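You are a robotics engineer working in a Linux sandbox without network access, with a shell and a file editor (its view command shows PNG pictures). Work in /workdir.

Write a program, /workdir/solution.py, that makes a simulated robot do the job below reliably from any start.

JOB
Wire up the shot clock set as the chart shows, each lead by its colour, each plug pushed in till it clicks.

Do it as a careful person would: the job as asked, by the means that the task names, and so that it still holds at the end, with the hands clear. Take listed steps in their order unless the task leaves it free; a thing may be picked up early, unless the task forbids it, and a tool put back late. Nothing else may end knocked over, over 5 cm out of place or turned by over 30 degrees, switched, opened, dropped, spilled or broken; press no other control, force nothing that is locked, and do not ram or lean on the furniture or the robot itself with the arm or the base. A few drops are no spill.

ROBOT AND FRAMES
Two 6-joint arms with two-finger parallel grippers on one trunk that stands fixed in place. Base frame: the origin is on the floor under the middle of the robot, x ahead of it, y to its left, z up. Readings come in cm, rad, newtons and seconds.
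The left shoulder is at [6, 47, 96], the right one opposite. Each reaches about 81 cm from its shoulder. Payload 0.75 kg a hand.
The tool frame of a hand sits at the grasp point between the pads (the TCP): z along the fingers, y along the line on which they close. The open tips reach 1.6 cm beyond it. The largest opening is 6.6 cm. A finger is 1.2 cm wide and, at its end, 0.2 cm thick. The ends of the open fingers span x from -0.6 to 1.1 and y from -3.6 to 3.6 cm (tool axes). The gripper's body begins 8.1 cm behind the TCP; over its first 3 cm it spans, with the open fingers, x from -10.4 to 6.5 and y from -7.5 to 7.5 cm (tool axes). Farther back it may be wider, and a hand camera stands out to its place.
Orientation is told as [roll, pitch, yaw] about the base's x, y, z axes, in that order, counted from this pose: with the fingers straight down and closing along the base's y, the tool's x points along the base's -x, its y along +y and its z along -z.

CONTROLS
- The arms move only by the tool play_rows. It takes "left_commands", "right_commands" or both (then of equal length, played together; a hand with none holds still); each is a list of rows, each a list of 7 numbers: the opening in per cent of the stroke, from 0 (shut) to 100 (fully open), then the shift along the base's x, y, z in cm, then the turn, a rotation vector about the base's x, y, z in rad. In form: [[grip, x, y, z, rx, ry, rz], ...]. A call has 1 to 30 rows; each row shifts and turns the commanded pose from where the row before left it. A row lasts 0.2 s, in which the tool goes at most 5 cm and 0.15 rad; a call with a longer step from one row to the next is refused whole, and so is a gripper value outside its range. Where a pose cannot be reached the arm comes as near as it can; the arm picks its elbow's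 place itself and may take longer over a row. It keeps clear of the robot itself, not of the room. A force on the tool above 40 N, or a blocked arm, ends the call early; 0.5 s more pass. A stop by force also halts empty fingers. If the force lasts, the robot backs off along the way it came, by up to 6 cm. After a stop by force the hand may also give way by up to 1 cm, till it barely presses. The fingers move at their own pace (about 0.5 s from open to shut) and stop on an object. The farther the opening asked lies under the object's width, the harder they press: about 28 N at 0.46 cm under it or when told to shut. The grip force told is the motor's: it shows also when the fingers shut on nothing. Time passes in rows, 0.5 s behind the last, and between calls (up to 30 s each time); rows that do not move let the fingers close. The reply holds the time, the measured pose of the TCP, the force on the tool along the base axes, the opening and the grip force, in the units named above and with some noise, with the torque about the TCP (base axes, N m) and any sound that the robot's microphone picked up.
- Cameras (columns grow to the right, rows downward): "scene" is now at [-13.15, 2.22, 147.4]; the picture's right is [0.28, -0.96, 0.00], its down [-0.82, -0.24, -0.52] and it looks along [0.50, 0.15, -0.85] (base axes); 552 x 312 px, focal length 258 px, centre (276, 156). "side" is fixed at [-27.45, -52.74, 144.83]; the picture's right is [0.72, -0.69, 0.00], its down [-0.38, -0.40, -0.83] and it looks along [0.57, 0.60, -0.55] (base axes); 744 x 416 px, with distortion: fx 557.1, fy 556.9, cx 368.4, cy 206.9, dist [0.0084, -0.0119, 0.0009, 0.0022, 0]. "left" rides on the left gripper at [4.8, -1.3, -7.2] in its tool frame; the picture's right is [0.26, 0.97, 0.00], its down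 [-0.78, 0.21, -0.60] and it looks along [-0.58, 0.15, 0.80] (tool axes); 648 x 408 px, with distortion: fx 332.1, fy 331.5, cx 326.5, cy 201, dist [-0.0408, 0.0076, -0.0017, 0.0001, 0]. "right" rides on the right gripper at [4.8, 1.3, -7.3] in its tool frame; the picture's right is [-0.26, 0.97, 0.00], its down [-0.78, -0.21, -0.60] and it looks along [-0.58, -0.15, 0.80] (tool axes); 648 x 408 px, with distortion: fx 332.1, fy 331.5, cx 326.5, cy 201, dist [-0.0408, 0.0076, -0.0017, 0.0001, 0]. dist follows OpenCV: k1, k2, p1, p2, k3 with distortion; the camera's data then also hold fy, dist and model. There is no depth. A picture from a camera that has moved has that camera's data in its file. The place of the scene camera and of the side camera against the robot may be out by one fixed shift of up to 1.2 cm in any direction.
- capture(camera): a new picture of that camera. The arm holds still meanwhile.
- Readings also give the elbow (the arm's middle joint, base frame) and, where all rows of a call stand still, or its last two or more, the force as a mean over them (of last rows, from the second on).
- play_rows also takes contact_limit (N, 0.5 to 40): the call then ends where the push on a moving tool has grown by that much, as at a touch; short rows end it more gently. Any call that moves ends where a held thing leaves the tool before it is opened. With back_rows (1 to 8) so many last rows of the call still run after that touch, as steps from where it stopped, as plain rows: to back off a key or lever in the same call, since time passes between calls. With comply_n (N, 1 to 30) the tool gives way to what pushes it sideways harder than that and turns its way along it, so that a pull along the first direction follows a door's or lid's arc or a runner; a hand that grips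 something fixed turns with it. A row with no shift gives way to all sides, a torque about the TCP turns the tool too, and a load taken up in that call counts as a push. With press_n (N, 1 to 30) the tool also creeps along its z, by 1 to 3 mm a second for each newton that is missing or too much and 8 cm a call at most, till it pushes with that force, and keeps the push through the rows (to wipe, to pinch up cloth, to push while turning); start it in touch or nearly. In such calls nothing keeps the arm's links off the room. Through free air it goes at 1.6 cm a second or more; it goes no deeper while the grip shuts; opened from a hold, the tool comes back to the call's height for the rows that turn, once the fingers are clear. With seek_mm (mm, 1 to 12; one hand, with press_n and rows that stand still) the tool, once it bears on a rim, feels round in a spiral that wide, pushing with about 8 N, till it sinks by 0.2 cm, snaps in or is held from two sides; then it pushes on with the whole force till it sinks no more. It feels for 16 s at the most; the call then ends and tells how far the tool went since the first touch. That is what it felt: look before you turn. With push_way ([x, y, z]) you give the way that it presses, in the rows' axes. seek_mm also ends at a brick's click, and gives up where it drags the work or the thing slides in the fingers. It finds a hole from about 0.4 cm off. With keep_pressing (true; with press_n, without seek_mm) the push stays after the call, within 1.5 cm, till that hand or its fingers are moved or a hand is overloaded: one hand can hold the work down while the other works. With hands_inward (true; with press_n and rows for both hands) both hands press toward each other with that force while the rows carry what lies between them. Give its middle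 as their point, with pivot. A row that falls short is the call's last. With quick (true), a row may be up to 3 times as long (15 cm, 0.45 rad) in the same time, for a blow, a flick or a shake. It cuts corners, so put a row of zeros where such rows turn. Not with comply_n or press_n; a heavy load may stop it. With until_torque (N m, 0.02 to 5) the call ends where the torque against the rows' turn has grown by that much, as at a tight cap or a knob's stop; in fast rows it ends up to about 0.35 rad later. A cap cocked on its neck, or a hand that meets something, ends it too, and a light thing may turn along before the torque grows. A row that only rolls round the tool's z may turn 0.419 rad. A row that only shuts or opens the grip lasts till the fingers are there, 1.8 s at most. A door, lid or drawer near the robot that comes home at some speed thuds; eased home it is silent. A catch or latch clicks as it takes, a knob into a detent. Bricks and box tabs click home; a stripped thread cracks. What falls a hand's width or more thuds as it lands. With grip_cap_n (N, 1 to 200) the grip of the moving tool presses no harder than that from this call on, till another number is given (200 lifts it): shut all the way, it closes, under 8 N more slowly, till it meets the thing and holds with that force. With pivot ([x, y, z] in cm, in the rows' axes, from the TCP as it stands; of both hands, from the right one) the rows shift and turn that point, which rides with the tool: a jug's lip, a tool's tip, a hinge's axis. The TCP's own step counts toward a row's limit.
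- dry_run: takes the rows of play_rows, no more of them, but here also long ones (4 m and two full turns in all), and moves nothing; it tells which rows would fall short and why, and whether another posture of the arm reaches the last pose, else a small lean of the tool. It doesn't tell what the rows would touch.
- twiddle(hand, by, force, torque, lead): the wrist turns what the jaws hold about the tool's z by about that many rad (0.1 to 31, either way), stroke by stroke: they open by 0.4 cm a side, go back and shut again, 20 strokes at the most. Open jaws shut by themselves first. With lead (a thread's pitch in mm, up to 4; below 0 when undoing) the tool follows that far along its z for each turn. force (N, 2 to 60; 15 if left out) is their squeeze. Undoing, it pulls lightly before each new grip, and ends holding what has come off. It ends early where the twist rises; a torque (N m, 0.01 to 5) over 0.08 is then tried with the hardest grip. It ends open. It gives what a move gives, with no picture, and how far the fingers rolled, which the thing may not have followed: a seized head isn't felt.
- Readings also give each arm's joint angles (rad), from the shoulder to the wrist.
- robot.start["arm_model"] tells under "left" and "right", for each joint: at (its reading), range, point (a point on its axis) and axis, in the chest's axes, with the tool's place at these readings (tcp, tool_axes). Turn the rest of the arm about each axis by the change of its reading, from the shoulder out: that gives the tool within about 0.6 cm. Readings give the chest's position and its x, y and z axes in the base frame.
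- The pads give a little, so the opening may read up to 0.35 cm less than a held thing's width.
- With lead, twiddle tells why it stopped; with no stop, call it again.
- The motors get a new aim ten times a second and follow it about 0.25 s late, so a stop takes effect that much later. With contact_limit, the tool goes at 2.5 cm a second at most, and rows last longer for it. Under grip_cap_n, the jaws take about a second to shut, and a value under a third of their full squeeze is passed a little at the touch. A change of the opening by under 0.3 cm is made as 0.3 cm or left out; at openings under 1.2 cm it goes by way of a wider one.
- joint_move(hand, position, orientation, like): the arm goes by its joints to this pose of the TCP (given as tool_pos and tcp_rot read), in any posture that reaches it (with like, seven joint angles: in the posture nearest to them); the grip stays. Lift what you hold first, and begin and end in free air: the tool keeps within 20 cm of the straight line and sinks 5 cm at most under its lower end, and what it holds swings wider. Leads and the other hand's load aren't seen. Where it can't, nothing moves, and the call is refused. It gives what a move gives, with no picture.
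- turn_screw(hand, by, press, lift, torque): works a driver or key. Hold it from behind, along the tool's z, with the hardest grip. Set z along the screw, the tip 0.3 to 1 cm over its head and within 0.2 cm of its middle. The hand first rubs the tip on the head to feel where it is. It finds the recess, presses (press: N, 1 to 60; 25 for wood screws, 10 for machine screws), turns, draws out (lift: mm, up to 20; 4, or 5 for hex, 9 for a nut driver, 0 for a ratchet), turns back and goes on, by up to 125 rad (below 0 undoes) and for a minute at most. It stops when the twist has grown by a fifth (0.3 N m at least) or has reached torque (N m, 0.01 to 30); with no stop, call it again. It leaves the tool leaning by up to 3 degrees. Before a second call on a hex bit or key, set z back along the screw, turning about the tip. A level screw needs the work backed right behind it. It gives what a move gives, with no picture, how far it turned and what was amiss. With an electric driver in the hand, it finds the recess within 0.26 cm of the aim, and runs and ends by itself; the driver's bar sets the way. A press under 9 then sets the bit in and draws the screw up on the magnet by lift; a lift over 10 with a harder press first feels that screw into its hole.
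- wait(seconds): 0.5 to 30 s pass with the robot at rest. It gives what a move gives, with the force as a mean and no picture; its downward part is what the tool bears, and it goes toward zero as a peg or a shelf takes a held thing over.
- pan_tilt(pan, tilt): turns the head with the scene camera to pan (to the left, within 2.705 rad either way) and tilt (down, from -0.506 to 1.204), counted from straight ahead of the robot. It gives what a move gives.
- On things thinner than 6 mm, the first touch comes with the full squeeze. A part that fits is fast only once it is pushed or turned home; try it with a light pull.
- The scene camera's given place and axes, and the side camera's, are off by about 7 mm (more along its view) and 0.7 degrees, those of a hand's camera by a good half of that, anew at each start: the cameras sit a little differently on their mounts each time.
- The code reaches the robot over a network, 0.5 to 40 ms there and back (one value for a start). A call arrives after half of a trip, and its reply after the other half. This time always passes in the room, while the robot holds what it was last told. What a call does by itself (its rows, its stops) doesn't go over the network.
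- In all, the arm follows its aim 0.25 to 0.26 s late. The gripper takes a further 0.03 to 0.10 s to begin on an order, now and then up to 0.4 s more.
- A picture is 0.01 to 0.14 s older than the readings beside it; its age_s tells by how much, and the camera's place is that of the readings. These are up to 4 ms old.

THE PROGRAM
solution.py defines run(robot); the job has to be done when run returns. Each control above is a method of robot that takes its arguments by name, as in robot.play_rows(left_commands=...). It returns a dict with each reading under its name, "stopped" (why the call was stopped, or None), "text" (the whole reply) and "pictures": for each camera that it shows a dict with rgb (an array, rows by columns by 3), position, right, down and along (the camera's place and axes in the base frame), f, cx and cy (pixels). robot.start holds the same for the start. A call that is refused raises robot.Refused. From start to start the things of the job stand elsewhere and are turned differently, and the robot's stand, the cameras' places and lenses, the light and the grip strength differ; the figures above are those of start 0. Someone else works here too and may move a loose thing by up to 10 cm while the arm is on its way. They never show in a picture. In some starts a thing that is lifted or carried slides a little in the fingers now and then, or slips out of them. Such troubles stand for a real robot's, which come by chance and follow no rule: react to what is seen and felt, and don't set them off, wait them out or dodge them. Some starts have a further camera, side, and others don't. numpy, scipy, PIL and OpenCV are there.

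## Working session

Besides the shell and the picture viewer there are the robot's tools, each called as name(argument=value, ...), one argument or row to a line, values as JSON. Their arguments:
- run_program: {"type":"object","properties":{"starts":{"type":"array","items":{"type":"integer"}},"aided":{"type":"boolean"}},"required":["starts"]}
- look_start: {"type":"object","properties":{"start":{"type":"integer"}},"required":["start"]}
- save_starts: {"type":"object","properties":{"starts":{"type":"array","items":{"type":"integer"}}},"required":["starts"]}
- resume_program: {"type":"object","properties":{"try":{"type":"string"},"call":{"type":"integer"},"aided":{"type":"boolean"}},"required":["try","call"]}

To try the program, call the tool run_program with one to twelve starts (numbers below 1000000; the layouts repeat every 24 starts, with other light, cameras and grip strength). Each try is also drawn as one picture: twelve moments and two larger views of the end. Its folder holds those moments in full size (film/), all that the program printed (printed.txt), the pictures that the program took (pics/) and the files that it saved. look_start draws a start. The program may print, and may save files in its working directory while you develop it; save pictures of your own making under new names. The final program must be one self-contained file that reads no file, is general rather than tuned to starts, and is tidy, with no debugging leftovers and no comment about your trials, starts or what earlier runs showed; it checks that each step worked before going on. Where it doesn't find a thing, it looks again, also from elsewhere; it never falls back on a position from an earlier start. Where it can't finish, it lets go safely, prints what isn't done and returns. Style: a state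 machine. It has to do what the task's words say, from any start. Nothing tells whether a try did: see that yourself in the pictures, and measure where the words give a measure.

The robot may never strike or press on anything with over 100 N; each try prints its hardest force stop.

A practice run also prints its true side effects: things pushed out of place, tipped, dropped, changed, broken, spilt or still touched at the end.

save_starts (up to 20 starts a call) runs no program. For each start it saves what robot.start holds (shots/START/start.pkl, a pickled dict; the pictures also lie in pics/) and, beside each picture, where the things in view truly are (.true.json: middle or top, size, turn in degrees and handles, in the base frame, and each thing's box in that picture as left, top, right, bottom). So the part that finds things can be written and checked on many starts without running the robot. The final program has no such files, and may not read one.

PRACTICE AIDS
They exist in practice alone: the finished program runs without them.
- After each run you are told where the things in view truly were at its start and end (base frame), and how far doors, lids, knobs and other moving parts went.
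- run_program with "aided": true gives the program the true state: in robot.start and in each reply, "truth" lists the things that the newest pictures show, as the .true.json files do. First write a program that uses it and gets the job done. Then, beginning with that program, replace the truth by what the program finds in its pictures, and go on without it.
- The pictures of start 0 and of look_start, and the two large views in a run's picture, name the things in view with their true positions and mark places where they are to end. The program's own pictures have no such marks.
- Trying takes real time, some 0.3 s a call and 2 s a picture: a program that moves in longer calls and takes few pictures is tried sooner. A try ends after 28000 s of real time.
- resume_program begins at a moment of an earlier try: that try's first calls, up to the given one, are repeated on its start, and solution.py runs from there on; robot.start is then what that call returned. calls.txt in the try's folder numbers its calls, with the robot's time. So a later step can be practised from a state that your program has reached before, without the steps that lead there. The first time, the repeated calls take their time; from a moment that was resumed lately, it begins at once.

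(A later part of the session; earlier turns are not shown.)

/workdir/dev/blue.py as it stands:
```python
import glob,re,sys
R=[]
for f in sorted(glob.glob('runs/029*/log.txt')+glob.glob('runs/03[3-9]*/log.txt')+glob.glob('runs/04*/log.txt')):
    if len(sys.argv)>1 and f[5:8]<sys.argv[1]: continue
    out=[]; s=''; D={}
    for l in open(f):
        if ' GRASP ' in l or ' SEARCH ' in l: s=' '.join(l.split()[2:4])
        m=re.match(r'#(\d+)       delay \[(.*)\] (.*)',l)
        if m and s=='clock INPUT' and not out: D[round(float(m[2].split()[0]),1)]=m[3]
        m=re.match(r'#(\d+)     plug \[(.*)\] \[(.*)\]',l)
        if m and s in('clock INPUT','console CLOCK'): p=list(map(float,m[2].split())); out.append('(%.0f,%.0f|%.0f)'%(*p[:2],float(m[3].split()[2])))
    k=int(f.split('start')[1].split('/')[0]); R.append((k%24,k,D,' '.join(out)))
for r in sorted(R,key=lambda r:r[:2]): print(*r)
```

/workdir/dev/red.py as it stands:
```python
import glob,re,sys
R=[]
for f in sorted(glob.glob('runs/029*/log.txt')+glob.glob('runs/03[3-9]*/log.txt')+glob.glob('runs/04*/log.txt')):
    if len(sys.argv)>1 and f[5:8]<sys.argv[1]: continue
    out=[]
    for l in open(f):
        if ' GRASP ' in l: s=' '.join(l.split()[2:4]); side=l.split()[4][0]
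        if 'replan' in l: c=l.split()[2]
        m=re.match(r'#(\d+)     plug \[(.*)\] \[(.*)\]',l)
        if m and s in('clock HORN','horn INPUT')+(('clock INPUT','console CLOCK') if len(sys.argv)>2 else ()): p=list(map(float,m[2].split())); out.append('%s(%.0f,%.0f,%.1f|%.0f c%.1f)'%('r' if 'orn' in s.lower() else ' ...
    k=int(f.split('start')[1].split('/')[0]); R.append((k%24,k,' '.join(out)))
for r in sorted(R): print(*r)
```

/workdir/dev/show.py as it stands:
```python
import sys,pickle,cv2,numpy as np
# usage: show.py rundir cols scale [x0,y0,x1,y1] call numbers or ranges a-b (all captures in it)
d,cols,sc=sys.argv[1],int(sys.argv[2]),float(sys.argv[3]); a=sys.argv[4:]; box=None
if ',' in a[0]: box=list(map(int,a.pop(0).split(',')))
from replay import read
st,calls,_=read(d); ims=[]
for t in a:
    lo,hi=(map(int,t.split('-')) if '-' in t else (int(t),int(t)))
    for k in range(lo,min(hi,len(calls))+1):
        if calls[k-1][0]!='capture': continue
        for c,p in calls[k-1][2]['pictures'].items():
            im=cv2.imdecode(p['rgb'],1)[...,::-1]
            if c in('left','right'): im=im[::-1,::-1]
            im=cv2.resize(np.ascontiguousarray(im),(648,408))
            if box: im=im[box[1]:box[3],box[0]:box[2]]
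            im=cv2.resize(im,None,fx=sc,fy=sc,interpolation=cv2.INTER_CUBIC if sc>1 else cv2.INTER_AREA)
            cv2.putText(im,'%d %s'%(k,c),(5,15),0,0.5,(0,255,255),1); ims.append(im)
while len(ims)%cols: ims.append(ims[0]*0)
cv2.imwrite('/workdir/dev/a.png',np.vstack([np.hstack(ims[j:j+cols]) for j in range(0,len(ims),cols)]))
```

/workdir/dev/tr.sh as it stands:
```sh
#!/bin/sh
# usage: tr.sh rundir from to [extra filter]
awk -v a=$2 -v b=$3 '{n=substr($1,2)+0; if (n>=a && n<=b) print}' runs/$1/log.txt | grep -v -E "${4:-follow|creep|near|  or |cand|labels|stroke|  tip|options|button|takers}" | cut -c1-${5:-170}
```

run_program(
  starts=[175,176,177,179,180,157,166,167,160,165,161,164],
)

```text
start 175: the program ran to its end; ended at 933 s after 525 calls; force stops 0; side effects: none; picture: runs/036_start175/film.png
truly, at the start (base frame, cm): blue lead middle [24.8, 20.1, 73.4]; blue plug middle [24.5, 36.8, 73.7], turned 9.0 degrees; blue plug middle [28.5, 36.8, 73.7], turned 13.0 degrees; red lead middle [33.2, 15.0, 73.4]; red plug middle [32.7, 31.7, 73.7], turned 10.0 degrees; red plug middle [36.7, 31.8, 73.7], turned 16.0 degrees; yellow lead middle [41.2, 21.0, 73.5]; yellow plug middle [40.3, 37.7, 73.7], turned 37.0 degrees; yellow plug middle [44.3, 37.8, 73.7], turned 170.0 degrees; white lead middle [36.4, -23.7, 74.3]; white plug middle [40.2, -8.9, 74.8], turned -1.0 degrees; hand switch middle [33.2, -8.8, 75.3], turned -91.0 degrees; game console middle [55.1, 0.8, 77.3], turned -87.0 degrees; shot clock set board middle [54.8, 7.3, 73.5], turned -87.0 degrees; hand switch board middle [36.4, -20.8, 73.5], turned -91.0 degrees; shot clock middle [53.7, 24.3, 80.8], turned -87.0 degrees
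truly, at the end (base frame, cm): blue lead middle [37.7, 7.6, 75.0]; blue plug middle [52.4, -2.5, 77.6], turned -89.0 degrees; blue plug middle [50.0, 19.5, 77.6], turned 91.0 degrees; red lead middle [32.8, 33.0, 75.3]; red plug middle [49.1, 40.0, 77.6], turned 92.0 degrees; red plug middle [49.5, 28.5, 77.6], turned 92.0 degrees; yellow lead middle [38.1, -7.1, 75.8]; yellow plug middle [52.2, -22.9, 77.6], turned -87.0 degrees; yellow plug middle [52.2, 9.4, 77.6], turned -95.0 degrees; white lead middle [39.0, -19.8, 75.0]; white plug middle [52.6, -8.6, 77.6], turned -89.0 degrees; game horn middle [54.1, 40.3, 79.8], turned -87.0 degrees; shot clock middle [54.8, 24.3, 80.8], turned -87.0 degrees; hand switch board middle [36.4, -20.8, 73.5], turned -91.0 degrees; possession arrow middle [57.2, -22.6, 79.8], turned -87.0 degrees
All plugs are home.

start 176: the program ran to its end; ended at 905 s after 523 calls; force stops 0; side effects: none; picture: runs/036_start176/film.png
truly, at the start (base frame, cm): blue lead middle [29.4, 11.0, 73.4]; blue plug middle [24.9, 27.2, 73.7], turned 171.0 degrees; blue plug middle [28.8, 28.0, 73.7], turned 26.0 degrees; red lead middle [31.7, 20.2, 73.7]; red plug middle [32.8, 37.0, 73.7], turned -43.0 degrees; red plug middle [36.8, 36.6, 73.7], turned 5.0 degrees; yellow lead middle [40.8, 15.5, 73.4]; yellow plug middle [40.1, 32.3, 73.7], turned 46.0 degrees; yellow plug middle [44.1, 32.3, 73.7], turned 30.0 degrees; white lead middle [36.3, -23.4, 74.3]; white plug middle [38.6, -8.3, 74.8], turned 4.0 degrees; hand switch middle [31.6, -8.9, 75.3], turned -85.0 degrees; game console middle [53.4, -3.7, 77.3], turned -89.0 degrees; shot clock set board middle [53.4, 2.8, 73.5], turned -89.0 degrees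; game horn middle [52.4, 35.8, 79.8], turned -89.0 degrees; shot clock middle [52.7, 19.8, 80.8], turned -89.0 degrees
truly, at the end (base frame, cm): blue lead middle [34.1, 7.2, 76.5]; blue plug middle [49.2, -6.7, 77.6], turned 7.0 degrees; blue plug middle [49.0, 15.1, 77.6], turned 90.0 degrees; red lead middle [35.6, 23.7, 75.4]; red plug middle [48.3, 35.8, 77.6], turned 92.0 degrees; red plug middle [48.7, 24.1, 77.6], turned -90.0 degrees; yellow lead middle [35.0, -10.4, 76.1]; yellow plug middle [49.5, -27.2, 77.6], turned -89.0 degrees; yellow plug middle [49.2, 5.3, 77.6], turned 94.0 degrees; white lead middle [36.3, -22.5, 75.0]; white plug middle [49.2, -12.7, 77.6], turned -90.0 degrees; game horn middle [53.4, 35.9, 79.8], turned -89.0 degrees; possession arrow middle [54.5, -27.1, 79.8], turned -89.0 degrees; hand switch board middle [35.9, -21.1, 73.5], turned -86.0 degrees; shot clock middle [53.8, 19.8, 80.8], turned -88.0 degrees
grasp, console ARROW: the left arm did not finish its move: stopped in row 5 (left hand): the held thing left the tool; the commanded pose is now the measured one
All plugs are home.

start 177: the program ran to its end; ended at 894 s after 508 calls; force stops 0; side effects: none; picture: runs/036_start177/film.png
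truly, at the start (base frame, cm): blue lead middle [29.1, 19.3, 73.3]; blue plug middle [25.5, 35.6, 73.7], turned 156.0 degrees; blue plug middle [29.4, 36.3, 73.7], turned 138.0 degrees; red lead middle [34.0, 15.5, 73.5]; red plug middle [33.3, 32.3, 73.7], turned -28.0 degrees; red plug middle [37.4, 32.3, 73.7], turned 18.0 degrees; yellow lead middle [42.7, 18.7, 73.4]; yellow plug middle [40.8, 35.4, 73.7], turned 14.0 degrees; yellow plug middle [44.8, 35.7, 73.7], turned 11.0 degrees; white lead middle [37.5, -26.3, 74.3]; white plug middle [39.9, -11.2, 74.8], turned 4.0 degrees; hand switch middle [32.9, -11.7, 75.3], turned -86.0 degrees; game horn middle [56.5, 36.4, 79.8], turned -92.0 degrees; shot clock middle [55.8, 20.4, 80.8], turned -92.0 degrees; game console middle [55.1, -3.1, 77.3], turned -92.0 degrees; shot clock set board middle [55.4, 3.4, 73.5], turned -92.0 degrees
truly, at the end (base frame, cm): blue lead middle [37.3, 5.8, 75.5]; blue plug middle [50.6, -5.9, 77.6], turned 85.0 degrees; blue plug middle [51.4, 16.1, 77.6], turned 86.0 degrees; red lead middle [35.6, 30.8, 75.4]; red plug middle [52.4, 36.6, 77.6], turned 86.0 degrees; red plug middle [51.9, 25.1, 77.6], turned 86.0 degrees; yellow lead middle [42.2, -10.0, 75.2]; yellow plug middle [51.1, 6.1, 77.6], turned 96.0 degrees; yellow plug middle [49.7, -26.3, 77.6], turned -93.0 degrees; white lead middle [38.3, -23.1, 75.0]; white plug middle [50.4, -11.9, 77.6], turned -92.0 degrees; game horn middle [57.4, 36.4, 79.8], turned -92.0 degrees; hand switch board middle [37.3, -23.4, 73.5], turned -86.0 degrees; possession arrow middle [54.7, -26.6, 79.8], turned -93.0 degrees; shot clock middle [56.7, 20.4, 80.8], turned -93.0 degrees
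All plugs are home.

start 179: the program ran to its end; ended at 956 s after 570 calls; force stops 0; side effects: none; picture: runs/036_start179/film.png
truly, at the start (base frame, cm): blue lead middle [27.6, 13.5, 73.4]; blue plug middle [25.3, 30.1, 73.7], turned 15.0 degrees; blue plug middle [29.3, 30.5, 73.7], turned 21.0 degrees; red lead middle [33.4, 14.4, 73.5]; red plug middle [33.0, 31.2, 73.7], turned -173.0 degrees; red plug middle [37.0, 31.1, 73.7], turned 176.0 degrees; yellow lead middle [40.9, 17.0, 73.5]; yellow plug middle [40.5, 33.7, 73.7], turned 67.0 degrees; yellow plug middle [44.5, 33.7, 73.7], turned 110.0 degrees; white lead middle [35.2, -27.2, 74.3]; white plug middle [38.2, -12.3, 74.8], turned 2.0 degrees; hand switch middle [31.2, -12.5, 75.3], turned -88.0 degrees; game console middle [53.9, -3.2, 77.3], turned -92.0 degrees; shot clock set board middle [54.2, 3.2, 73.5], turned -92.0 degrees; hand switch board middle [35.1, -24.4, 73.5], turned -88.0 degrees; shot clock middle [54.4, 20.2, 80.8], turned -92.0 degrees
truly, at the end (base frame, cm): blue lead middle [36.0, 5.4, 75.4]; blue plug middle [49.4, -6.0, 77.6], turned 83.0 degrees; blue plug middle [50.0, 15.9, 77.6], turned 86.0 degrees; red lead middle [33.9, 30.3, 75.3]; red plug middle [50.5, 36.4, 77.6], turned 87.0 degrees; red plug middle [50.2, 24.9, 77.6], turned 87.0 degrees; yellow lead middle [36.4, -7.3, 75.5]; yellow plug middle [48.9, -26.5, 77.6], turned -92.0 degrees; yellow plug middle [49.8, 5.9, 77.6], turned 96.0 degrees; white lead middle [36.8, -23.5, 74.9]; white plug middle [49.3, -12.1, 77.6], turned -91.0 degrees; game horn middle [55.5, 36.3, 79.8], turned -92.0 degrees; hand switch board middle [35.1, -24.3, 73.5], turned -88.0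 degrees; possession arrow middle [53.9, -26.7, 79.8], turned -92.0 degrees; shot clock middle [55.1, 20.3, 80.8], turned -92.0 degrees
dock, console SWITCH: the tip missed the hole
dock, console SWITCH: the tip missed the hole
carry, horn INPUT: the left arm cannot go on from its posture
All plugs are home.

start 180: the program ran to its end; ended at 840 s after 472 calls; force stops 0; side effects: none; picture: runs/036_start180/film.png
truly, at the start (base frame, cm): blue lead middle [24.6, 18.6, 73.4]; blue plug middle [20.8, 34.9, 73.7], turned 19.0 degrees; blue plug middle [24.7, 35.6, 73.7], turned -8.0 degrees; red lead middle [29.5, 20.5, 73.4]; red plug middle [28.3, 37.3, 73.7], turned 177.0 degrees; red plug middle [32.3, 37.3, 73.7], turned 178.0 degrees; yellow lead middle [35.7, 20.5, 73.5]; yellow plug middle [35.1, 37.3, 73.7], turned -22.0 degrees; yellow plug middle [39.1, 37.3, 73.7], turned 12.0 degrees; white lead middle [29.1, -21.2, 74.3]; white plug middle [34.9, -7.1, 74.8], turned -9.0 degrees; hand switch middle [27.9, -6.0, 75.3], turned -99.0 degrees; game console middle [49.2, -0.1, 77.3], turned -88.0 degrees; shot clock set board middle [49.0, 6.4, 73.5], turned -88.0 degrees; shot clock middle [48.1, 23.3, 80.8], turned -88.0 degrees; game horn middle [47.6, 39.3, 79.8], turned -88.0 degrees
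truly, at the end (base frame, cm): blue lead middle [31.3, 8.0, 74.7]; blue plug middle [45.2, -3.4, 77.6], turned -88.0 degrees; blue plug middle [44.6, 18.8, 77.6], turned 87.0 degrees; red lead middle [32.2, 25.5, 75.2]; red plug middle [44.2, 39.1, 77.6], turned 90.0 degrees; red plug middle [44.7, 27.8, 77.6], turned 88.0 degrees; yellow lead middle [34.6, -9.8, 77.2]; yellow plug middle [45.7, -23.8, 77.6], turned -88.0 degrees; yellow plug middle [44.7, 8.6, 77.6], turned -93.0 degrees; white lead middle [31.0, -18.8, 75.0]; white plug middle [45.4, -9.4, 77.6], turned -87.0 degrees; game horn middle [49.2, 39.3, 79.8], turned -88.0 degrees; shot clock middle [49.7, 23.2, 80.8], turned -91.0 degrees; possession arrow middle [50.7, -23.7, 79.8], turned -88.0 degrees; hand switch board middle [29.5, -18.4, 73.5], turned -99.0 degrees
All plugs are home.

start 157: the program ran to its end; ended at 1304 s after 714 calls; force stops 0; side effects: none; picture: runs/036_start157/film.png
truly, at the start (base frame, cm): blue lead middle [28.0, 17.9, 73.3]; blue plug middle [24.4, 34.3, 73.7], turned 163.0 degrees; blue plug middle [28.4, 35.0, 73.7], turned 151.0 degrees; red lead middle [32.9, 14.9, 73.5]; red plug middle [32.9, 31.7, 73.7], turned -4.0 degrees; red plug middle [36.9, 31.5, 73.7], turned -4.0 degrees; yellow lead middle [39.1, 16.9, 73.4]; yellow plug middle [40.9, 33.7, 73.7], turned 169.0 degrees; yellow plug middle [44.8, 32.9, 73.7], turned 166.0 degrees; white lead middle [38.9, -22.5, 74.3]; white plug middle [40.7, -7.3, 74.8], turned 7.0 degrees; hand switch middle [33.7, -8.1, 75.3], turned -83.0 degrees; hand switch board middle [38.6, -19.6, 73.5], turned -83.0 degrees; game console middle [56.7, -4.8, 77.3], turned -89.0 degrees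; shot clock set board middle [56.6, 1.7, 73.5], turned -89.0 degrees; game horn middle [55.5, 34.7, 79.8], turned -89.0 degrees
truly, at the end (base frame, cm): blue lead middle [39.0, 3.7, 75.3]; blue plug middle [53.2, -7.4, 77.6], turned 80.0 degrees; blue plug middle [51.8, 14.1, 77.6], turned 87.0 degrees; red lead middle [38.5, 10.8, 74.6]; red plug middle [51.6, 23.1, 77.6], turned -87.0 degrees; red plug middle [49.8, 15.6, 73.7], turned 166.0 degrees; yellow lead middle [43.6, -10.9, 75.3]; yellow plug middle [53.6, 4.6, 77.6], turned 92.0 degrees; yellow plug middle [53.1, -28.4, 77.6], turned -89.0 degrees; white lead middle [40.4, -22.5, 74.8]; white plug middle [53.0, -13.4, 77.6], turned -92.0 degrees; game horn middle [56.2, 34.7, 79.8], turned -88.0 degrees; possession arrow middle [58.1, -28.2, 79.8], turned -88.0 degrees; hand switch board middle [38.6, -19.6, 73.5], turned -83.0 degrees
search, horn INPUT: no red plug is found that can be gripped
search, horn INPUT: no red plug is found that can be gripped
search, horn INPUT: no red plug is found that can be gripped
search, horn INPUT: no red plug is found that can be gripped
Not done: horn INPUT (red)

start 166: the program ran to its end; ended at 1066 s after 605 calls; force stops 0; side effects: none; picture: runs/036_start166/film.png
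truly, at the start (base frame, cm): blue lead middle [26.0, 18.0, 73.4]; blue plug middle [24.6, 34.7, 73.7], turned 7.0 degrees; blue plug middle [28.6, 34.9, 73.7], turned 16.0 degrees; red lead middle [33.6, 22.5, 73.7]; red plug middle [32.0, 39.3, 73.7], turned 174.0 degrees; red plug middle [36.0, 39.4, 73.7], turned 177.0 degrees; yellow lead middle [36.4, 26.7, 73.4]; yellow plug middle [42.3, 42.4, 73.7], turned 156.0 degrees; yellow plug middle [45.9, 40.8, 73.7], turned 154.0 degrees; white lead middle [36.2, -19.4, 74.3]; white plug middle [43.1, -5.8, 74.8], turned -14.0 degrees; hand switch middle [36.3, -4.1, 75.3], turned -104.0 degrees; hand switch board middle [36.9, -16.6, 73.5], turned -104.0 degrees; game console middle [56.7, -0.9, 77.3], turned -89.0 degrees; shot clock set board middle [56.7, 5.6, 73.5], turned -89.0 degrees; shot clock middle [56.2, 22.6, 80.8], turned -89.0 degrees
truly, at the end (base frame, cm): blue lead middle [39.1, 6.8, 75.4]; blue plug middle [52.5, -3.9, 77.6], turned -89.0 degrees; blue plug middle [52.5, 18.2, 77.6], turned 88.0 degrees; red lead middle [35.9, 31.8, 75.4]; red plug middle [52.4, 38.6, 77.6], turned 88.0 degrees; red plug middle [52.5, 27.2, 77.6], turned 89.0 degrees; yellow lead middle [37.8, -8.0, 75.4]; yellow plug middle [52.3, 8.1, 77.6], turned -88.0 degrees; yellow plug middle [52.5, -24.5, 77.6], turned 90.0 degrees; white lead middle [37.8, -18.3, 75.0]; white plug middle [52.6, -9.9, 77.6], turned -89.0 degrees; game horn middle [57.4, 38.7, 79.8], turned -89.0 degrees; hand switch board middle [37.1, -17.4, 73.5], turned -103.0 degrees; possession arrow middle [57.6, -24.4, 79.8], turned -89.0 degrees; shot clock middle [57.5, 22.8, 80.8], turned -90.0 degrees
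dock, console SWITCH: the tip missed the hole
seat, arrow INPUT: the right arm did not finish its move: stopped in row 4 (right hand): the held thing left the tool; the commanded pose is now the measured one
All plugs are home.

start 167: the program ran to its end; ended at 899 s after 507 calls; force stops 0; side effects: none; picture: runs/036_start167/film.png
truly, at the start (base frame, cm): blue lead middle [31.3, 10.7, 73.4]; blue plug middle [25.7, 26.5, 73.7], turned 30.0 degrees; blue plug middle [29.6, 27.6, 73.7], turned -15.0 degrees; red lead middle [34.3, 15.5, 73.4]; red plug middle [33.3, 32.3, 73.7], turned 177.0 degrees; red plug middle [37.3, 32.3, 73.7], turned 159.0 degrees; yellow lead middle [44.2, 17.6, 73.4]; yellow plug middle [43.1, 34.3, 73.7], turned 13.0 degrees; yellow plug middle [47.1, 34.5, 73.7], turned 12.0 degrees; white lead middle [38.1, -27.3, 74.3]; white plug middle [43.1, -12.9, 74.8], turned -6.0 degrees; hand switch middle [36.1, -12.2, 75.3], turned -96.0 degrees; game horn middle [57.6, 33.3, 79.8], turned -92.0 degrees; game console middle [56.5, -6.2, 77.3], turned -92.0 degrees; hand switch board middle [38.4, -24.5, 73.5], turned -96.0 degrees; shot clock middle [57.1, 17.3, 80.8], turned -92.0 degrees
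truly, at the end (base frame, cm): blue lead middle [39.0, 2.7, 75.6]; blue plug middle [52.0, -9.0, 77.6], turned 49.0 degrees; blue plug middle [53.1, 13.0, 77.6], turned 85.0 degrees; red lead middle [37.0, 27.5, 75.2]; red plug middle [53.6, 33.4, 77.6], turned 86.0 degrees; red plug middle [53.5, 22.0, 77.6], turned 87.0 degrees; yellow lead middle [42.8, -15.6, 75.8]; yellow plug middle [51.2, -29.6, 77.6], turned -92.0 degrees; yellow plug middle [52.5, 2.9, 77.6], turned -90.0 degrees; white lead middle [40.4, -25.1, 75.0]; white plug middle [51.8, -15.1, 77.6], turned -92.0 degrees; hand switch board middle [38.3, -24.5, 73.5], turned -96.0 degrees; possession arrow middle [56.2, -29.7, 79.8], turned -92.0 degrees; game horn middle [58.6, 33.2, 79.8], turned -92.0 degrees
All plugs are home.

start 160: the program ran to its end; ended at 929 s after 536 calls; force stops 0; side effects: none; picture: runs/036_start160/film.png
truly, at the start (base frame, cm): blue lead middle [25.2, 19.4, 73.4]; blue plug middle [24.5, 36.1, 73.7], turned 11.0 degrees; blue plug middle [28.5, 36.2, 73.7], turned 15.0 degrees; red lead middle [33.8, 15.8, 73.4]; red plug middle [33.1, 32.5, 73.7], turned 11.0 degrees; red plug middle [37.1, 32.6, 73.7], turned 15.0 degrees; yellow lead middle [45.6, 16.8, 73.4]; yellow plug middle [42.6, 33.3, 73.7], turned 19.0 degrees; yellow plug middle [46.6, 33.9, 73.7], turned 18.0 degrees; white lead middle [36.1, -26.3, 74.3]; white plug middle [42.8, -12.7, 74.8], turned -13.0 degrees; hand switch middle [36.0, -11.1, 75.3], turned -103.0 degrees; game horn middle [57.6, 32.3, 79.8], turned -92.0 degrees; hand switch board middle [36.7, -23.6, 73.5], turned -103.0 degrees; game console middle [56.7, -7.2, 77.3], turned -92.0 degrees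; shot clock middle [57.1, 16.3, 80.8], turned -92.0 degrees
truly, at the end (base frame, cm): blue lead middle [39.5, 1.1, 75.0]; blue plug middle [52.5, -10.0, 77.6], turned -91.0 degrees; blue plug middle [53.3, 12.0, 77.6], turned 82.0 degrees; red lead middle [37.2, 26.8, 75.2]; red plug middle [54.0, 32.4, 77.6], turned 86.0 degrees; red plug middle [53.5, 21.0, 77.6], turned 88.0 degrees; yellow lead middle [47.1, -18.0, 77.0]; yellow plug middle [51.8, -30.5, 77.6], turned -91.0 degrees; yellow plug middle [52.8, 1.9, 77.6], turned -91.0 degrees; white lead middle [37.2, -24.3, 75.0]; white plug middle [52.3, -16.1, 77.6], turned -91.0 degrees; hand switch board middle [36.7, -23.6, 73.5], turned -103.0 degrees; possession arrow middle [56.8, -30.7, 79.8], turned -92.0 degrees; game horn middle [59.0, 32.3, 79.8], turned -91.0 degrees
dock, arrow INPUT: the tip missed the hole
dock, arrow INPUT: the tip missed the hole
All plugs are home.

start 165: the program ran to its end; ended at 897 s after 535 calls; force stops 0; side effects: none; picture: runs/036_start165/film.png
truly, at the start (base frame, cm): blue lead middle [23.7, 16.0, 73.4]; blue plug middle [25.1, 32.6, 73.7], turned -2.0 degrees; blue plug middle [29.1, 32.2, 73.7], turned 6.0 degrees; red lead middle [33.8, 10.6, 73.4]; red plug middle [33.3, 27.3, 73.7], turned 10.0 degrees; red plug middle [37.3, 27.3, 73.7], turned 16.0 degrees; yellow lead middle [40.8, 12.4, 73.5]; yellow plug middle [40.8, 29.2, 73.7], turned 23.0 degrees; yellow plug middle [44.8, 29.1, 73.7], turned 11.0 degrees; white lead middle [33.7, -34.1, 74.3]; white plug middle [36.3, -19.1, 74.8], turned 3.0 degrees; hand switch middle [29.4, -19.5, 75.3], turned -87.0 degrees; game console middle [53.5, -10.7, 77.3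], turned -90.0 degrees; game horn middle [53.3, 28.8, 79.8], turned -90.0 degrees; shot clock set board middle [53.5, -4.2, 73.5], turned -90.0 degrees; shot clock middle [53.3, 12.8, 80.8], turned -90.0 degrees
truly, at the end (base frame, cm): blue lead middle [35.3, -2.2, 75.5]; blue plug middle [49.1, -13.6, 77.6], turned -88.0 degrees; blue plug middle [49.2, 8.5, 77.6], turned -69.0 degrees; red lead middle [32.8, 22.8, 75.2]; red plug middle [49.3, 28.9, 77.6], turned 89.0 degrees; red plug middle [49.4, 17.5, 77.6], turned 87.0 degrees; yellow lead middle [34.6, -18.1, 76.1]; yellow plug middle [49.0, -34.1, 77.6], turned -90.0 degrees; yellow plug middle [49.1, -1.6, 77.6], turned -93.0 degrees; white lead middle [35.8, -30.9, 75.0]; white plug middle [49.1, -19.6, 77.6], turned -90.0 degrees; hand switch board middle [33.6, -31.3, 73.5], turned -87.0 degrees; possession arrow middle [54.0, -34.1, 79.8], turned -90.0 degrees; game horn middle [54.3, 28.9, 79.8], turned -90.0 degrees; hand switch middle [29.3, -19.4, 75.3], turned -88.0 degrees
dock, console SWITCH: the tip missed the hole
dock, clock HORN: the tip missed the hole
dock, clock HORN: the tip missed the hole
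All plugs are home.

start 161: the program ran to its end; ended at 849 s after 491 calls; force stops 0; side effects: none; picture: runs/036_start161/film.png
truly, at the start (base frame, cm): blue lead middle [23.6, 16.6, 73.3]; blue plug middle [25.1, 33.2, 73.7], turned -4.0 degrees; blue plug middle [29.1, 32.8, 73.7], turned 5.0 degrees; red lead middle [33.8, 15.6, 73.4]; red plug middle [33.3, 32.3, 73.7], turned 10.0 degrees; red plug middle [37.4, 32.3, 73.7], turned 15.0 degrees; yellow lead middle [40.8, 15.0, 73.5]; yellow plug middle [41.4, 31.7, 73.7], turned 43.0 degrees; yellow plug middle [45.3, 31.4, 73.7], turned 14.0 degrees; white lead middle [39.1, -27.5, 74.3]; white plug middle [42.9, -12.8, 74.8], turned -1.0 degrees; game horn middle [54.5, 35.6, 79.8], turned -90.0 degrees; hand switch middle [35.9, -12.6, 75.3], turned -91.0 degrees; shot clock middle [54.6, 19.6, 80.8], turned -90.0 degrees; game console middle [55.0, -3.9, 77.3], turned -90.0 degrees; shot clock set board middle [55.0, 2.6, 73.5], turned -90.0 degrees
truly, at the end (base frame, cm): blue lead middle [36.7, 4.3, 75.5]; blue plug middle [50.6, -7.0, 77.6], turned -71.0 degrees; blue plug middle [50.4, 15.1, 77.6], turned 87.0 degrees; red lead middle [33.8, 29.4, 75.2]; red plug middle [50.3, 35.6, 77.6], turned 88.0 degrees; red plug middle [50.3, 24.1, 77.6], turned 89.0 degrees; yellow lead middle [35.9, -11.2, 75.3]; yellow plug middle [50.5, -27.4, 77.6], turned -90.0 degrees; yellow plug middle [50.4, 5.0, 77.6], turned 94.0 degrees; white lead middle [38.8, -24.1, 75.0]; white plug middle [50.7, -13.0, 77.6], turned -89.0 degrees; game horn middle [55.3, 35.6, 79.8], turned -90.0 degrees; hand switch board middle [39.2, -24.4, 73.5], turned -91.0 degrees; possession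 arrow middle [55.5, -27.4, 79.8], turned -90.0 degrees; shot clock middle [55.4, 19.6, 80.8], turned -90.0 degrees
All plugs are home.

start 164: the program ran to its end; ended at 943 s after 518 calls; force stops 0; side effects: none; picture: runs/036_start164/film.png
truly, at the start (base frame, cm): blue lead middle [40.7, 25.3, 73.4]; blue plug middle [36.7, 41.6, 73.8], turned 10.0 degrees; blue plug middle [40.4, 42.3, 73.8], turned 10.0 degrees; red lead middle [34.2, 15.5, 73.4]; red plug middle [33.3, 32.3, 73.7], turned 3.0 degrees; red plug middle [37.2, 32.3, 73.8], turned 0.0 degrees; yellow lead middle [45.4, 16.5, 73.5]; yellow plug middle [41.2, 32.9, 73.8], turned 10.0 degrees; yellow plug middle [45.1, 33.6, 73.8], turned 10.0 degrees; white lead middle [33.6, -25.1, 74.3]; white plug middle [38.8, -10.8, 74.8], turned -7.0 degrees; hand switch middle [31.8, -10.0, 75.3], turned -97.0 degrees; game console middle [56.5, -4.2, 77.3], turned -92.0 degrees; shot clock set board middle [56.8, 2.3, 73.5], turned -92.0 degrees; hand switch board middle [33.9, -22.3, 73.5], turned -97.0 degrees; game horn middle [57.9, 35.3, 79.8], turned -92.0 degrees
truly, at the end (base frame, cm): blue lead middle [39.5, 4.1, 75.4]; blue plug middle [52.1, -7.0, 77.6], turned -92.0 degrees; blue plug middle [53.1, 15.0, 77.6], turned -92.0 degrees; red lead middle [37.3, 29.8, 75.2]; red plug middle [54.1, 35.4, 77.6], turned 86.0 degrees; red plug middle [53.5, 24.0, 77.6], turned 86.0 degrees; yellow lead middle [43.7, -11.2, 75.0]; yellow plug middle [52.6, 5.0, 77.6], turned 91.0 degrees; yellow plug middle [51.1, -27.5, 77.7], turned -93.0 degrees; white lead middle [37.6, -22.8, 74.9]; white plug middle [51.9, -13.0, 77.6], turned -92.0 degrees; game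 horn middle [59.1, 35.2, 79.8], turned -92.0 degrees; hand switch board middle [33.8, -22.2, 73.5], turned -97.0 degrees; possession arrow middle [56.1, -27.7, 79.8], turned -93.0 degrees
All plugs are home.
```

```bash
cd /workdir && cp old/final_v2.py solution.py && python3 dev/red.py 036; python3 dev/blue.py 036; awk '/SEARCH clock HORN/{p=1} p' runs/036_start157/log.txt | grep -E "SETBACK|replan|  plug |STAGE|SEARCH|spot|options|cand" | cut -c1-140 | sed -n 1,50p
```

```text
7 175 r(36,32,73.9|89 c1.0) r(32,32,73.9|83 c2.7)
8 176 r(40,36,73.6|74 c0.5) r(33,33,73.6|102 c1.6)
9 177 r(37,33,73.7|89 c1.1) r(33,33,73.7|97 c3.7)
11 179 r(37,31,73.8|91 c0.7) r(33,31,73.8|91 c1.9) r(43,36,73.8|37 c1.9)
12 180 r(31,38,73.9|90 c1.3) r(27,38,74.0|90 c3.0)
13 157 r(33,28,73.8|101 c1.8)
16 160 r(37,33,73.6|90 c1.0) r(33,33,73.7|85 c1.7)
17 161 r(38,33,73.7|89 c0.6) r(34,33,73.7|90 c1.8)
20 164 r(38,31,73.9|83 c0.7) r(34,33,73.7|86 c2.0)
21 165 r(37,28,73.6|90 c0.5) r(33,28,73.7|89 c1.3)
22 166 r(38,33,73.6|114 c1.6) r(33,35,73.7|85 c2.1)
23 167 r(37,33,73.7|89 c0.6) r(33,33,73.7|88 c1.8)
7 175 {} (28,37|89) (23,37|70) (45,0|-16)
8 176 {} (30,28|99) (25,28|99) (43,-2|-22)
9 177 {} (29,37|99) (26,36|91) (45,0|-21)
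11 179 {} (29,31|94) (26,30|88) (41,-3|-37)
12 180 {} (24,36|101) (20,35|93)
13 157 {} (28,35|99) (24,34|92) (39,5|-21)
16 160 {} (29,37|90) (24,36|69) (40,-1|-22)
17 161 {} (30,33|83) (25,34|67) (43,-3|-26)
20 164 {} (41,42|99) (41,25|68) (41,-2|-25)
21 165 {} (29,33|83) (24,33|62) (41,-2|-25)
22 166 {} (29,35|92) (25,35|72) (34,4|-16)
23 167 {} (29,28|106) (26,27|92) (39,-5|-64) (44,-6|-39)
#391 SEARCH clock HORN right
#394       cand 1.45 0 1.0 [33.15 28.09 73.44] [  7.74   0.68 100.37]
#394       cand 1.0 0 0.59 [48.2  12.96 73.69] [   6.75    1.56 -120.87]
#394       cand 0.98 1 0.53 [47.65 13.24 74.57] [   0.76    1.37 -120.49]
#394       cand 1.04 2 0.65 [48.59 13.62 74.1 ] [ -0.62  16.95 -89.16]
#394       cand 1.05 3 0.29 [47.71 14.98 74.3 ] [-18.67 -14.28 173.37]
#394     options ('left', 1.5, [30.0, 0.0, 0.0, -1.9, 3.0], True)
#396       cand 1.46 0 1.0 [33.15 28.1  73.54] [-16.04  -0.8  100.46]
#396     options ('left', 1.41, [30.0, 0.0, 0.0, -1.9, 3.0], True)
#398       cand 1.47 0 0.94 [33.21 28.   73.84] [ -1.34   1.55 100.28]
#398       cand 0.87 3 0.55 [48.07 15.16 74.46] [-17.16 -12.16 173.44]
#398     options ('left', 0.86, [30.0, 12.0, 0.0, -1.9, 3.0], True)
#402       cand 1.66 0 0.94 [33.04 28.36 73.67] [-14.03  -1.39 100.09]
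#402     replan 1.75 [30.0, 12.0, 0.0, -1.9, 3.0] True
#405     plug [33.1  28.25 73.77] [ -4.72  -0.39 100.54]
#454 SEARCH horn INPUT left
#456       cand 1.01 0 0.46 [48.27 12.89 73.66] [  -2.71   -0.97 -120.64]
#456       cand 0.97 1 0.46 [46.98 14.75 74.68] [  -2.9     1.43 -166.46]
#456       cand 1.01 2 0.54 [48.14 13.39 74.17] [   2.81   19.77 -104.04]
#456       cand 1.06 3 0.42 [48.27 15.05 74.57] [ 11.51 -12.12 179.93]
#468       cand 0.9 0 0.35 [33.59 -8.58 73.5 ] [-13.91  -1.83 -67.8 ]
#468       cand 0.93 2 0.52 [33.25 -8.11 74.14] [-16.12  19.28 -70.17]
#471       cand 0.86 0 0.52 [32.19 -5.83 73.97] [  9.38   0.59 138.19]
#471       cand 0.92 2 0.47 [32.29 -6.04 74.12] [  9.49  20.16 139.53]
#471       cand 0.86 3 0.55 [32.38 -6.87 74.39] [   6.27  -13.21 -122.33]
#473       cand 0.9 0 0.4 [32.07 -4.42 73.45] [-12.19   3.47 131.8 ]
#473       cand 0.89 1 0.5 [32.24 -5.19 74.52] [ -8.16   0.78 129.03]
#473       cand 1.04 2 0.29 [32.17 -4.22 74.14] [ 12.74  17.26 112.45]
#473       cand 1.02 3 0.24 [32.66 -6.21 74.53] [ -8.27 -12.11 -78.94]
#478       cand 0.99 0 0.64 [48.76 12.75 73.73] [  23.61   -1.   -106.91]
#478       cand 0.93 1 0.79 [49.36 16.14 74.77] [-28.23  -0.54  73.22]
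#478       cand 1.06 2 0.63 [48.85 13.54 74.11] [ 26.57  15.94 -99.6 ]
#478       cand 1.0 3 0.82 [49.41 15.82 74.42] [-26.12  -9.07  76.29]
#484       cand 1.14 0 0.83 [49.32 15.67 73.66] [-7.73 -2.04 77.29]
#484       cand 1.12 1 0.76 [48.61 15.9  74.58] [-0.99 -3.69 78.47]
#484       cand 1.15 2 0.67 [48.89 15.77 74.2 ] [-2.92 12.18 65.54]
#484       cand 1.11 3 0.81 [48.69 15.86 74.47] [ -2.97 -10.74  83.95]
#500       cand 0.98 0 0.52 [34.33 -8.42 73.68] [  1.19  -0.79 -66.33]
#500       cand 0.95 1 0.53 [33.98 -8.17 74.46] [  7.53   2.51 -63.92]
#500       cand 1.0 2 0.44 [34.34 -7.74 73.99] [-0.84 20.   -7.42]
#500       cand 0.93 3 0.41 [34.21 -8.51 74.07] [  3.39 -13.58 -69.03]
#503       cand 0.94 0 0.32 [31.38 -5.89 73.68] [  7.65   2.56 149.17]
#503       cand 0.87 1 0.35 [31.72 -5.8  74.81] [ -1.55   0.13 139.56]
#503       cand 0.97 2 0.45 [32.21 -6.33 73.91] [ 13.79  19.79 136.35]
#503       cand 0.93 3 0.43 [31.03 -8.04 74.34] [   8.38  -18.03 -137.88]
#505       cand 1.05 0 0.36 [32.73 -7.52 74.08] [ -12.41    2.48 -127.1 ]
#505       cand 1.0 1 0.39 [32.59 -7.46 74.64] [  -3.71    2.01 -129.18]
#505       cand 1.03 2 0.51 [32.77 -7.26 74.22] [  -9.41   21.02 -128.29]
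#505       cand 1.06 3 0.48 [32.93 -7.23 74.56] [ -11.19  -11.38 -126.72]
#507       cand 0.85 0 0.39 [33.46 -7.31 73.52] [-10.58  -0.57 -51.91]
```

```bash
cd /workdir && grep -E "SEARCH|STAGE" runs/036_start157/log.txt | sed -n 1,14p; grep options runs/036_start157/log.txt | awk '{print $1}' | uniq | tr '\n' ' '; python3 dev/show.py runs/036_start157 3 0.8 280-296 394 456 478 484
```

```text
#25 SEARCH console SWITCH right
#84 SEARCH arrow INPUT right
#101 STAGE arrow INPUT left
#110 SEARCH arrow INPUT left
#167 SEARCH console ARROW right
#251 SEARCH clock INPUT left
#307 SEARCH console CLOCK left
#323 STAGE console CLOCK left
#332 SEARCH console CLOCK left
#391 SEARCH clock HORN right
#454 SEARCH horn INPUT left
#514 SEARCH horn INPUT right
#575 SEARCH horn INPUT right
#636 SEARCH horn INPUT right
#27 #87 #112 #114 #116 #169 #253 #309 #334 #394 #396 #398 
```

View /workdir/dev/a.png

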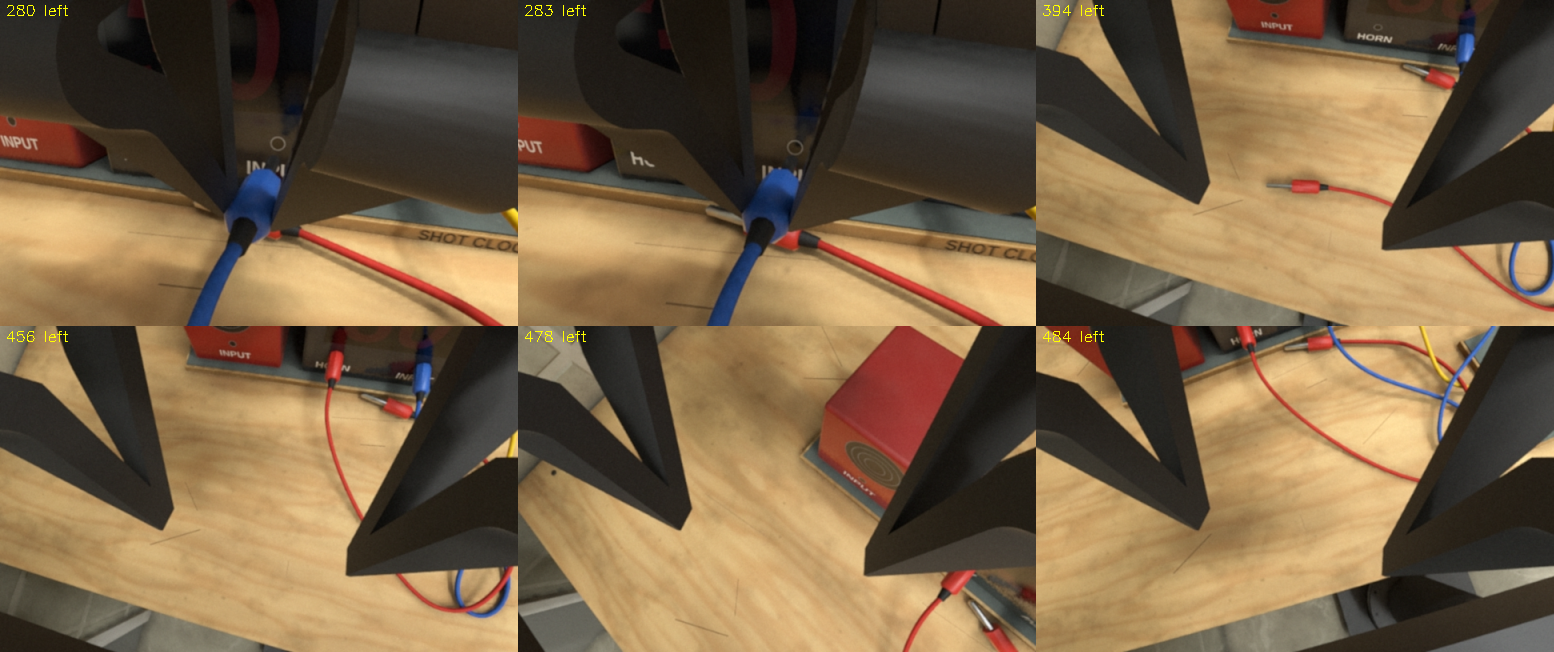

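```bash
cd /workdir && python3 dev/show.py runs/036_start157 3 0.8 87 112-116 169-171 253-257 && sh dev/tr.sh 036_start157 84 110 "follow|creep|near|  or |cand|labels|stroke|  tip|button|takers|stacked" 150;  sh dev/tr.sh 036_start157 251 280 "creep|near|  or |cand|labels|stroke|  tip|button|takers|stacked" 150
```

```text
#84 CHOOSE console SWITCH right
#84 SEARCH arrow INPUT right
#87     options ('left', 5.54, [40.0, 0.0, -12.0, -1.9, 3.0], False)
#87     options ('left', 4.88, [30.0, 0.0, 0.0, -1.9, 3.0], False)
#87 SCOUT arrow INPUT left
#87       spot [36.17 -0.27 73.7 ] 0 5.2 0.15
#89 GRASP arrow INPUT left
#91     replan 5.55 [40.0, 0.0, -12.0, -1.9, 3.0] False
#94     plug [44.67 32.95 73.8 ] [ 4.74  0.26 78.43]
#99     closed 1.34
#100 MEM 192 real 362 cpu 33 sim 186.2
#101     hold [ 3.12 -0.04 -0.88] [ 3.81  9.66 -0.62] 1.34
#101 STAGE arrow INPUT left
#101       spot [39.17  1.23 73.7 ] 0 3.09 0.0
#103     hold [ 3.29 -0.   -0.87] [ 8.5   8.59 -0.3 ] 1.34
#110 CHOOSE arrow INPUT left
#110 SEARCH arrow INPUT left
#251     follow left 3 [ 55.  39.  81. -44.  41.  85.] miss [0.11 0.18 0.06] [-0.25 -0.32  0.54 -0.25 -0.56  0.08]
#251 CHOOSE console ARROW left
#251 SEARCH clock INPUT left
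#252     follow left 16 [ 26.  -0. 115.  10.  87.  23.] miss [-0.32  0.6  -0.88] [ 0.17  0.9   1.06 -1.4  -0.3   1.1 ]
#253     options ('left', 1.24, [30.0, 12.0, 0.0, -1.9, 3.0], True)
#253     options ('left', 1.68, [30.0, 12.0, 0.0, -1.9, 3.0], True)
#253 SCOUT clock INPUT left
#254     follow left 13 [ 50.  31.  93. -30.  42.  69.] miss [ 0.18  0.29 -0.04] [-0.34  0.01  0.04 -0.05  0.13 -0.  ]
#255 GRASP clock INPUT left
#256     follow left 14 [ 43.  26. 110. -12.  73. 144.] miss [ 0.27  0.38 -0.39] [-0.57 -0.1   0.87 -0.59 -1.72  0.32]
#257     replan 0.77 [30.0, 12.0, 0.0, -1.9, 3.0] True
#258     follow left 3 [ 41.  29. 114. -13.  67. 145.] miss [ 0.04  0.05 -0.21] [-0.01 -0.14  0.57 -0.28 -1.18  0.42]
#260     plug [27.94 35.09 73.8 ] [-3.7   0.02 98.73]
#266     nudged 2.96 0.2750999217226422
#268     nudged 1.7 0.11118346086736608
#269     closed 1.39
#270     follow left 4 [ 43.  28. 109. -13.  74. 145.] miss [ 0.08  0.14 -0.06] [-0.12 -0.32  0.54 -0.32 -0.79  0.35]
#271     hold [ 2.98 -0.02 -0.06] [-9.58 -0.1  -0.25] 1.39
#271 CARRY clock INPUT left
#271     twist 0.39 6.0
#272     follow left 11 [ 55.  35.  99. -47.  41.  89.] miss [-0.12 -0.25  0.07] [ 0.29  0.21 -0.72  0.88  0.77 -0.72]
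#273     hold [3.15 0.01 0.02] [-10.6   -1.96  -0.02] 1.39
#274     follow left 4 [ 56.  41.  88. -43.  55.  79.] miss [ 0.06 -0.13  0.03] [ 0.14  0.51 -0.98  0.14  1.03 -0.06]
#275     follow left 5 [ 51.  32. 105. -47.  27.  92.] miss [-0.18 -0.3   0.37] [ 0.18 -0.52 -0.13  1.64  0.06 -1.63]
#276     follow left 3 [ 54.  35.  97. -42.  42.  83.] miss [ 0.07  0.13 -0.31] [ 0.03  0.55 -0.18 -0.61  0.29  0.53]
#276 DOCK clock INPUT left
#277     follow left 2 [ 52.  37.  94. -42.  42.  81.] miss [-0.03  0.12 -0.11] [ 0.05  0.15  0.05 -0.31  0.26  0.49]
#280     hold [3.23 0.04 0.  ] [-8.98 -2.31  0.15] 1.39
```

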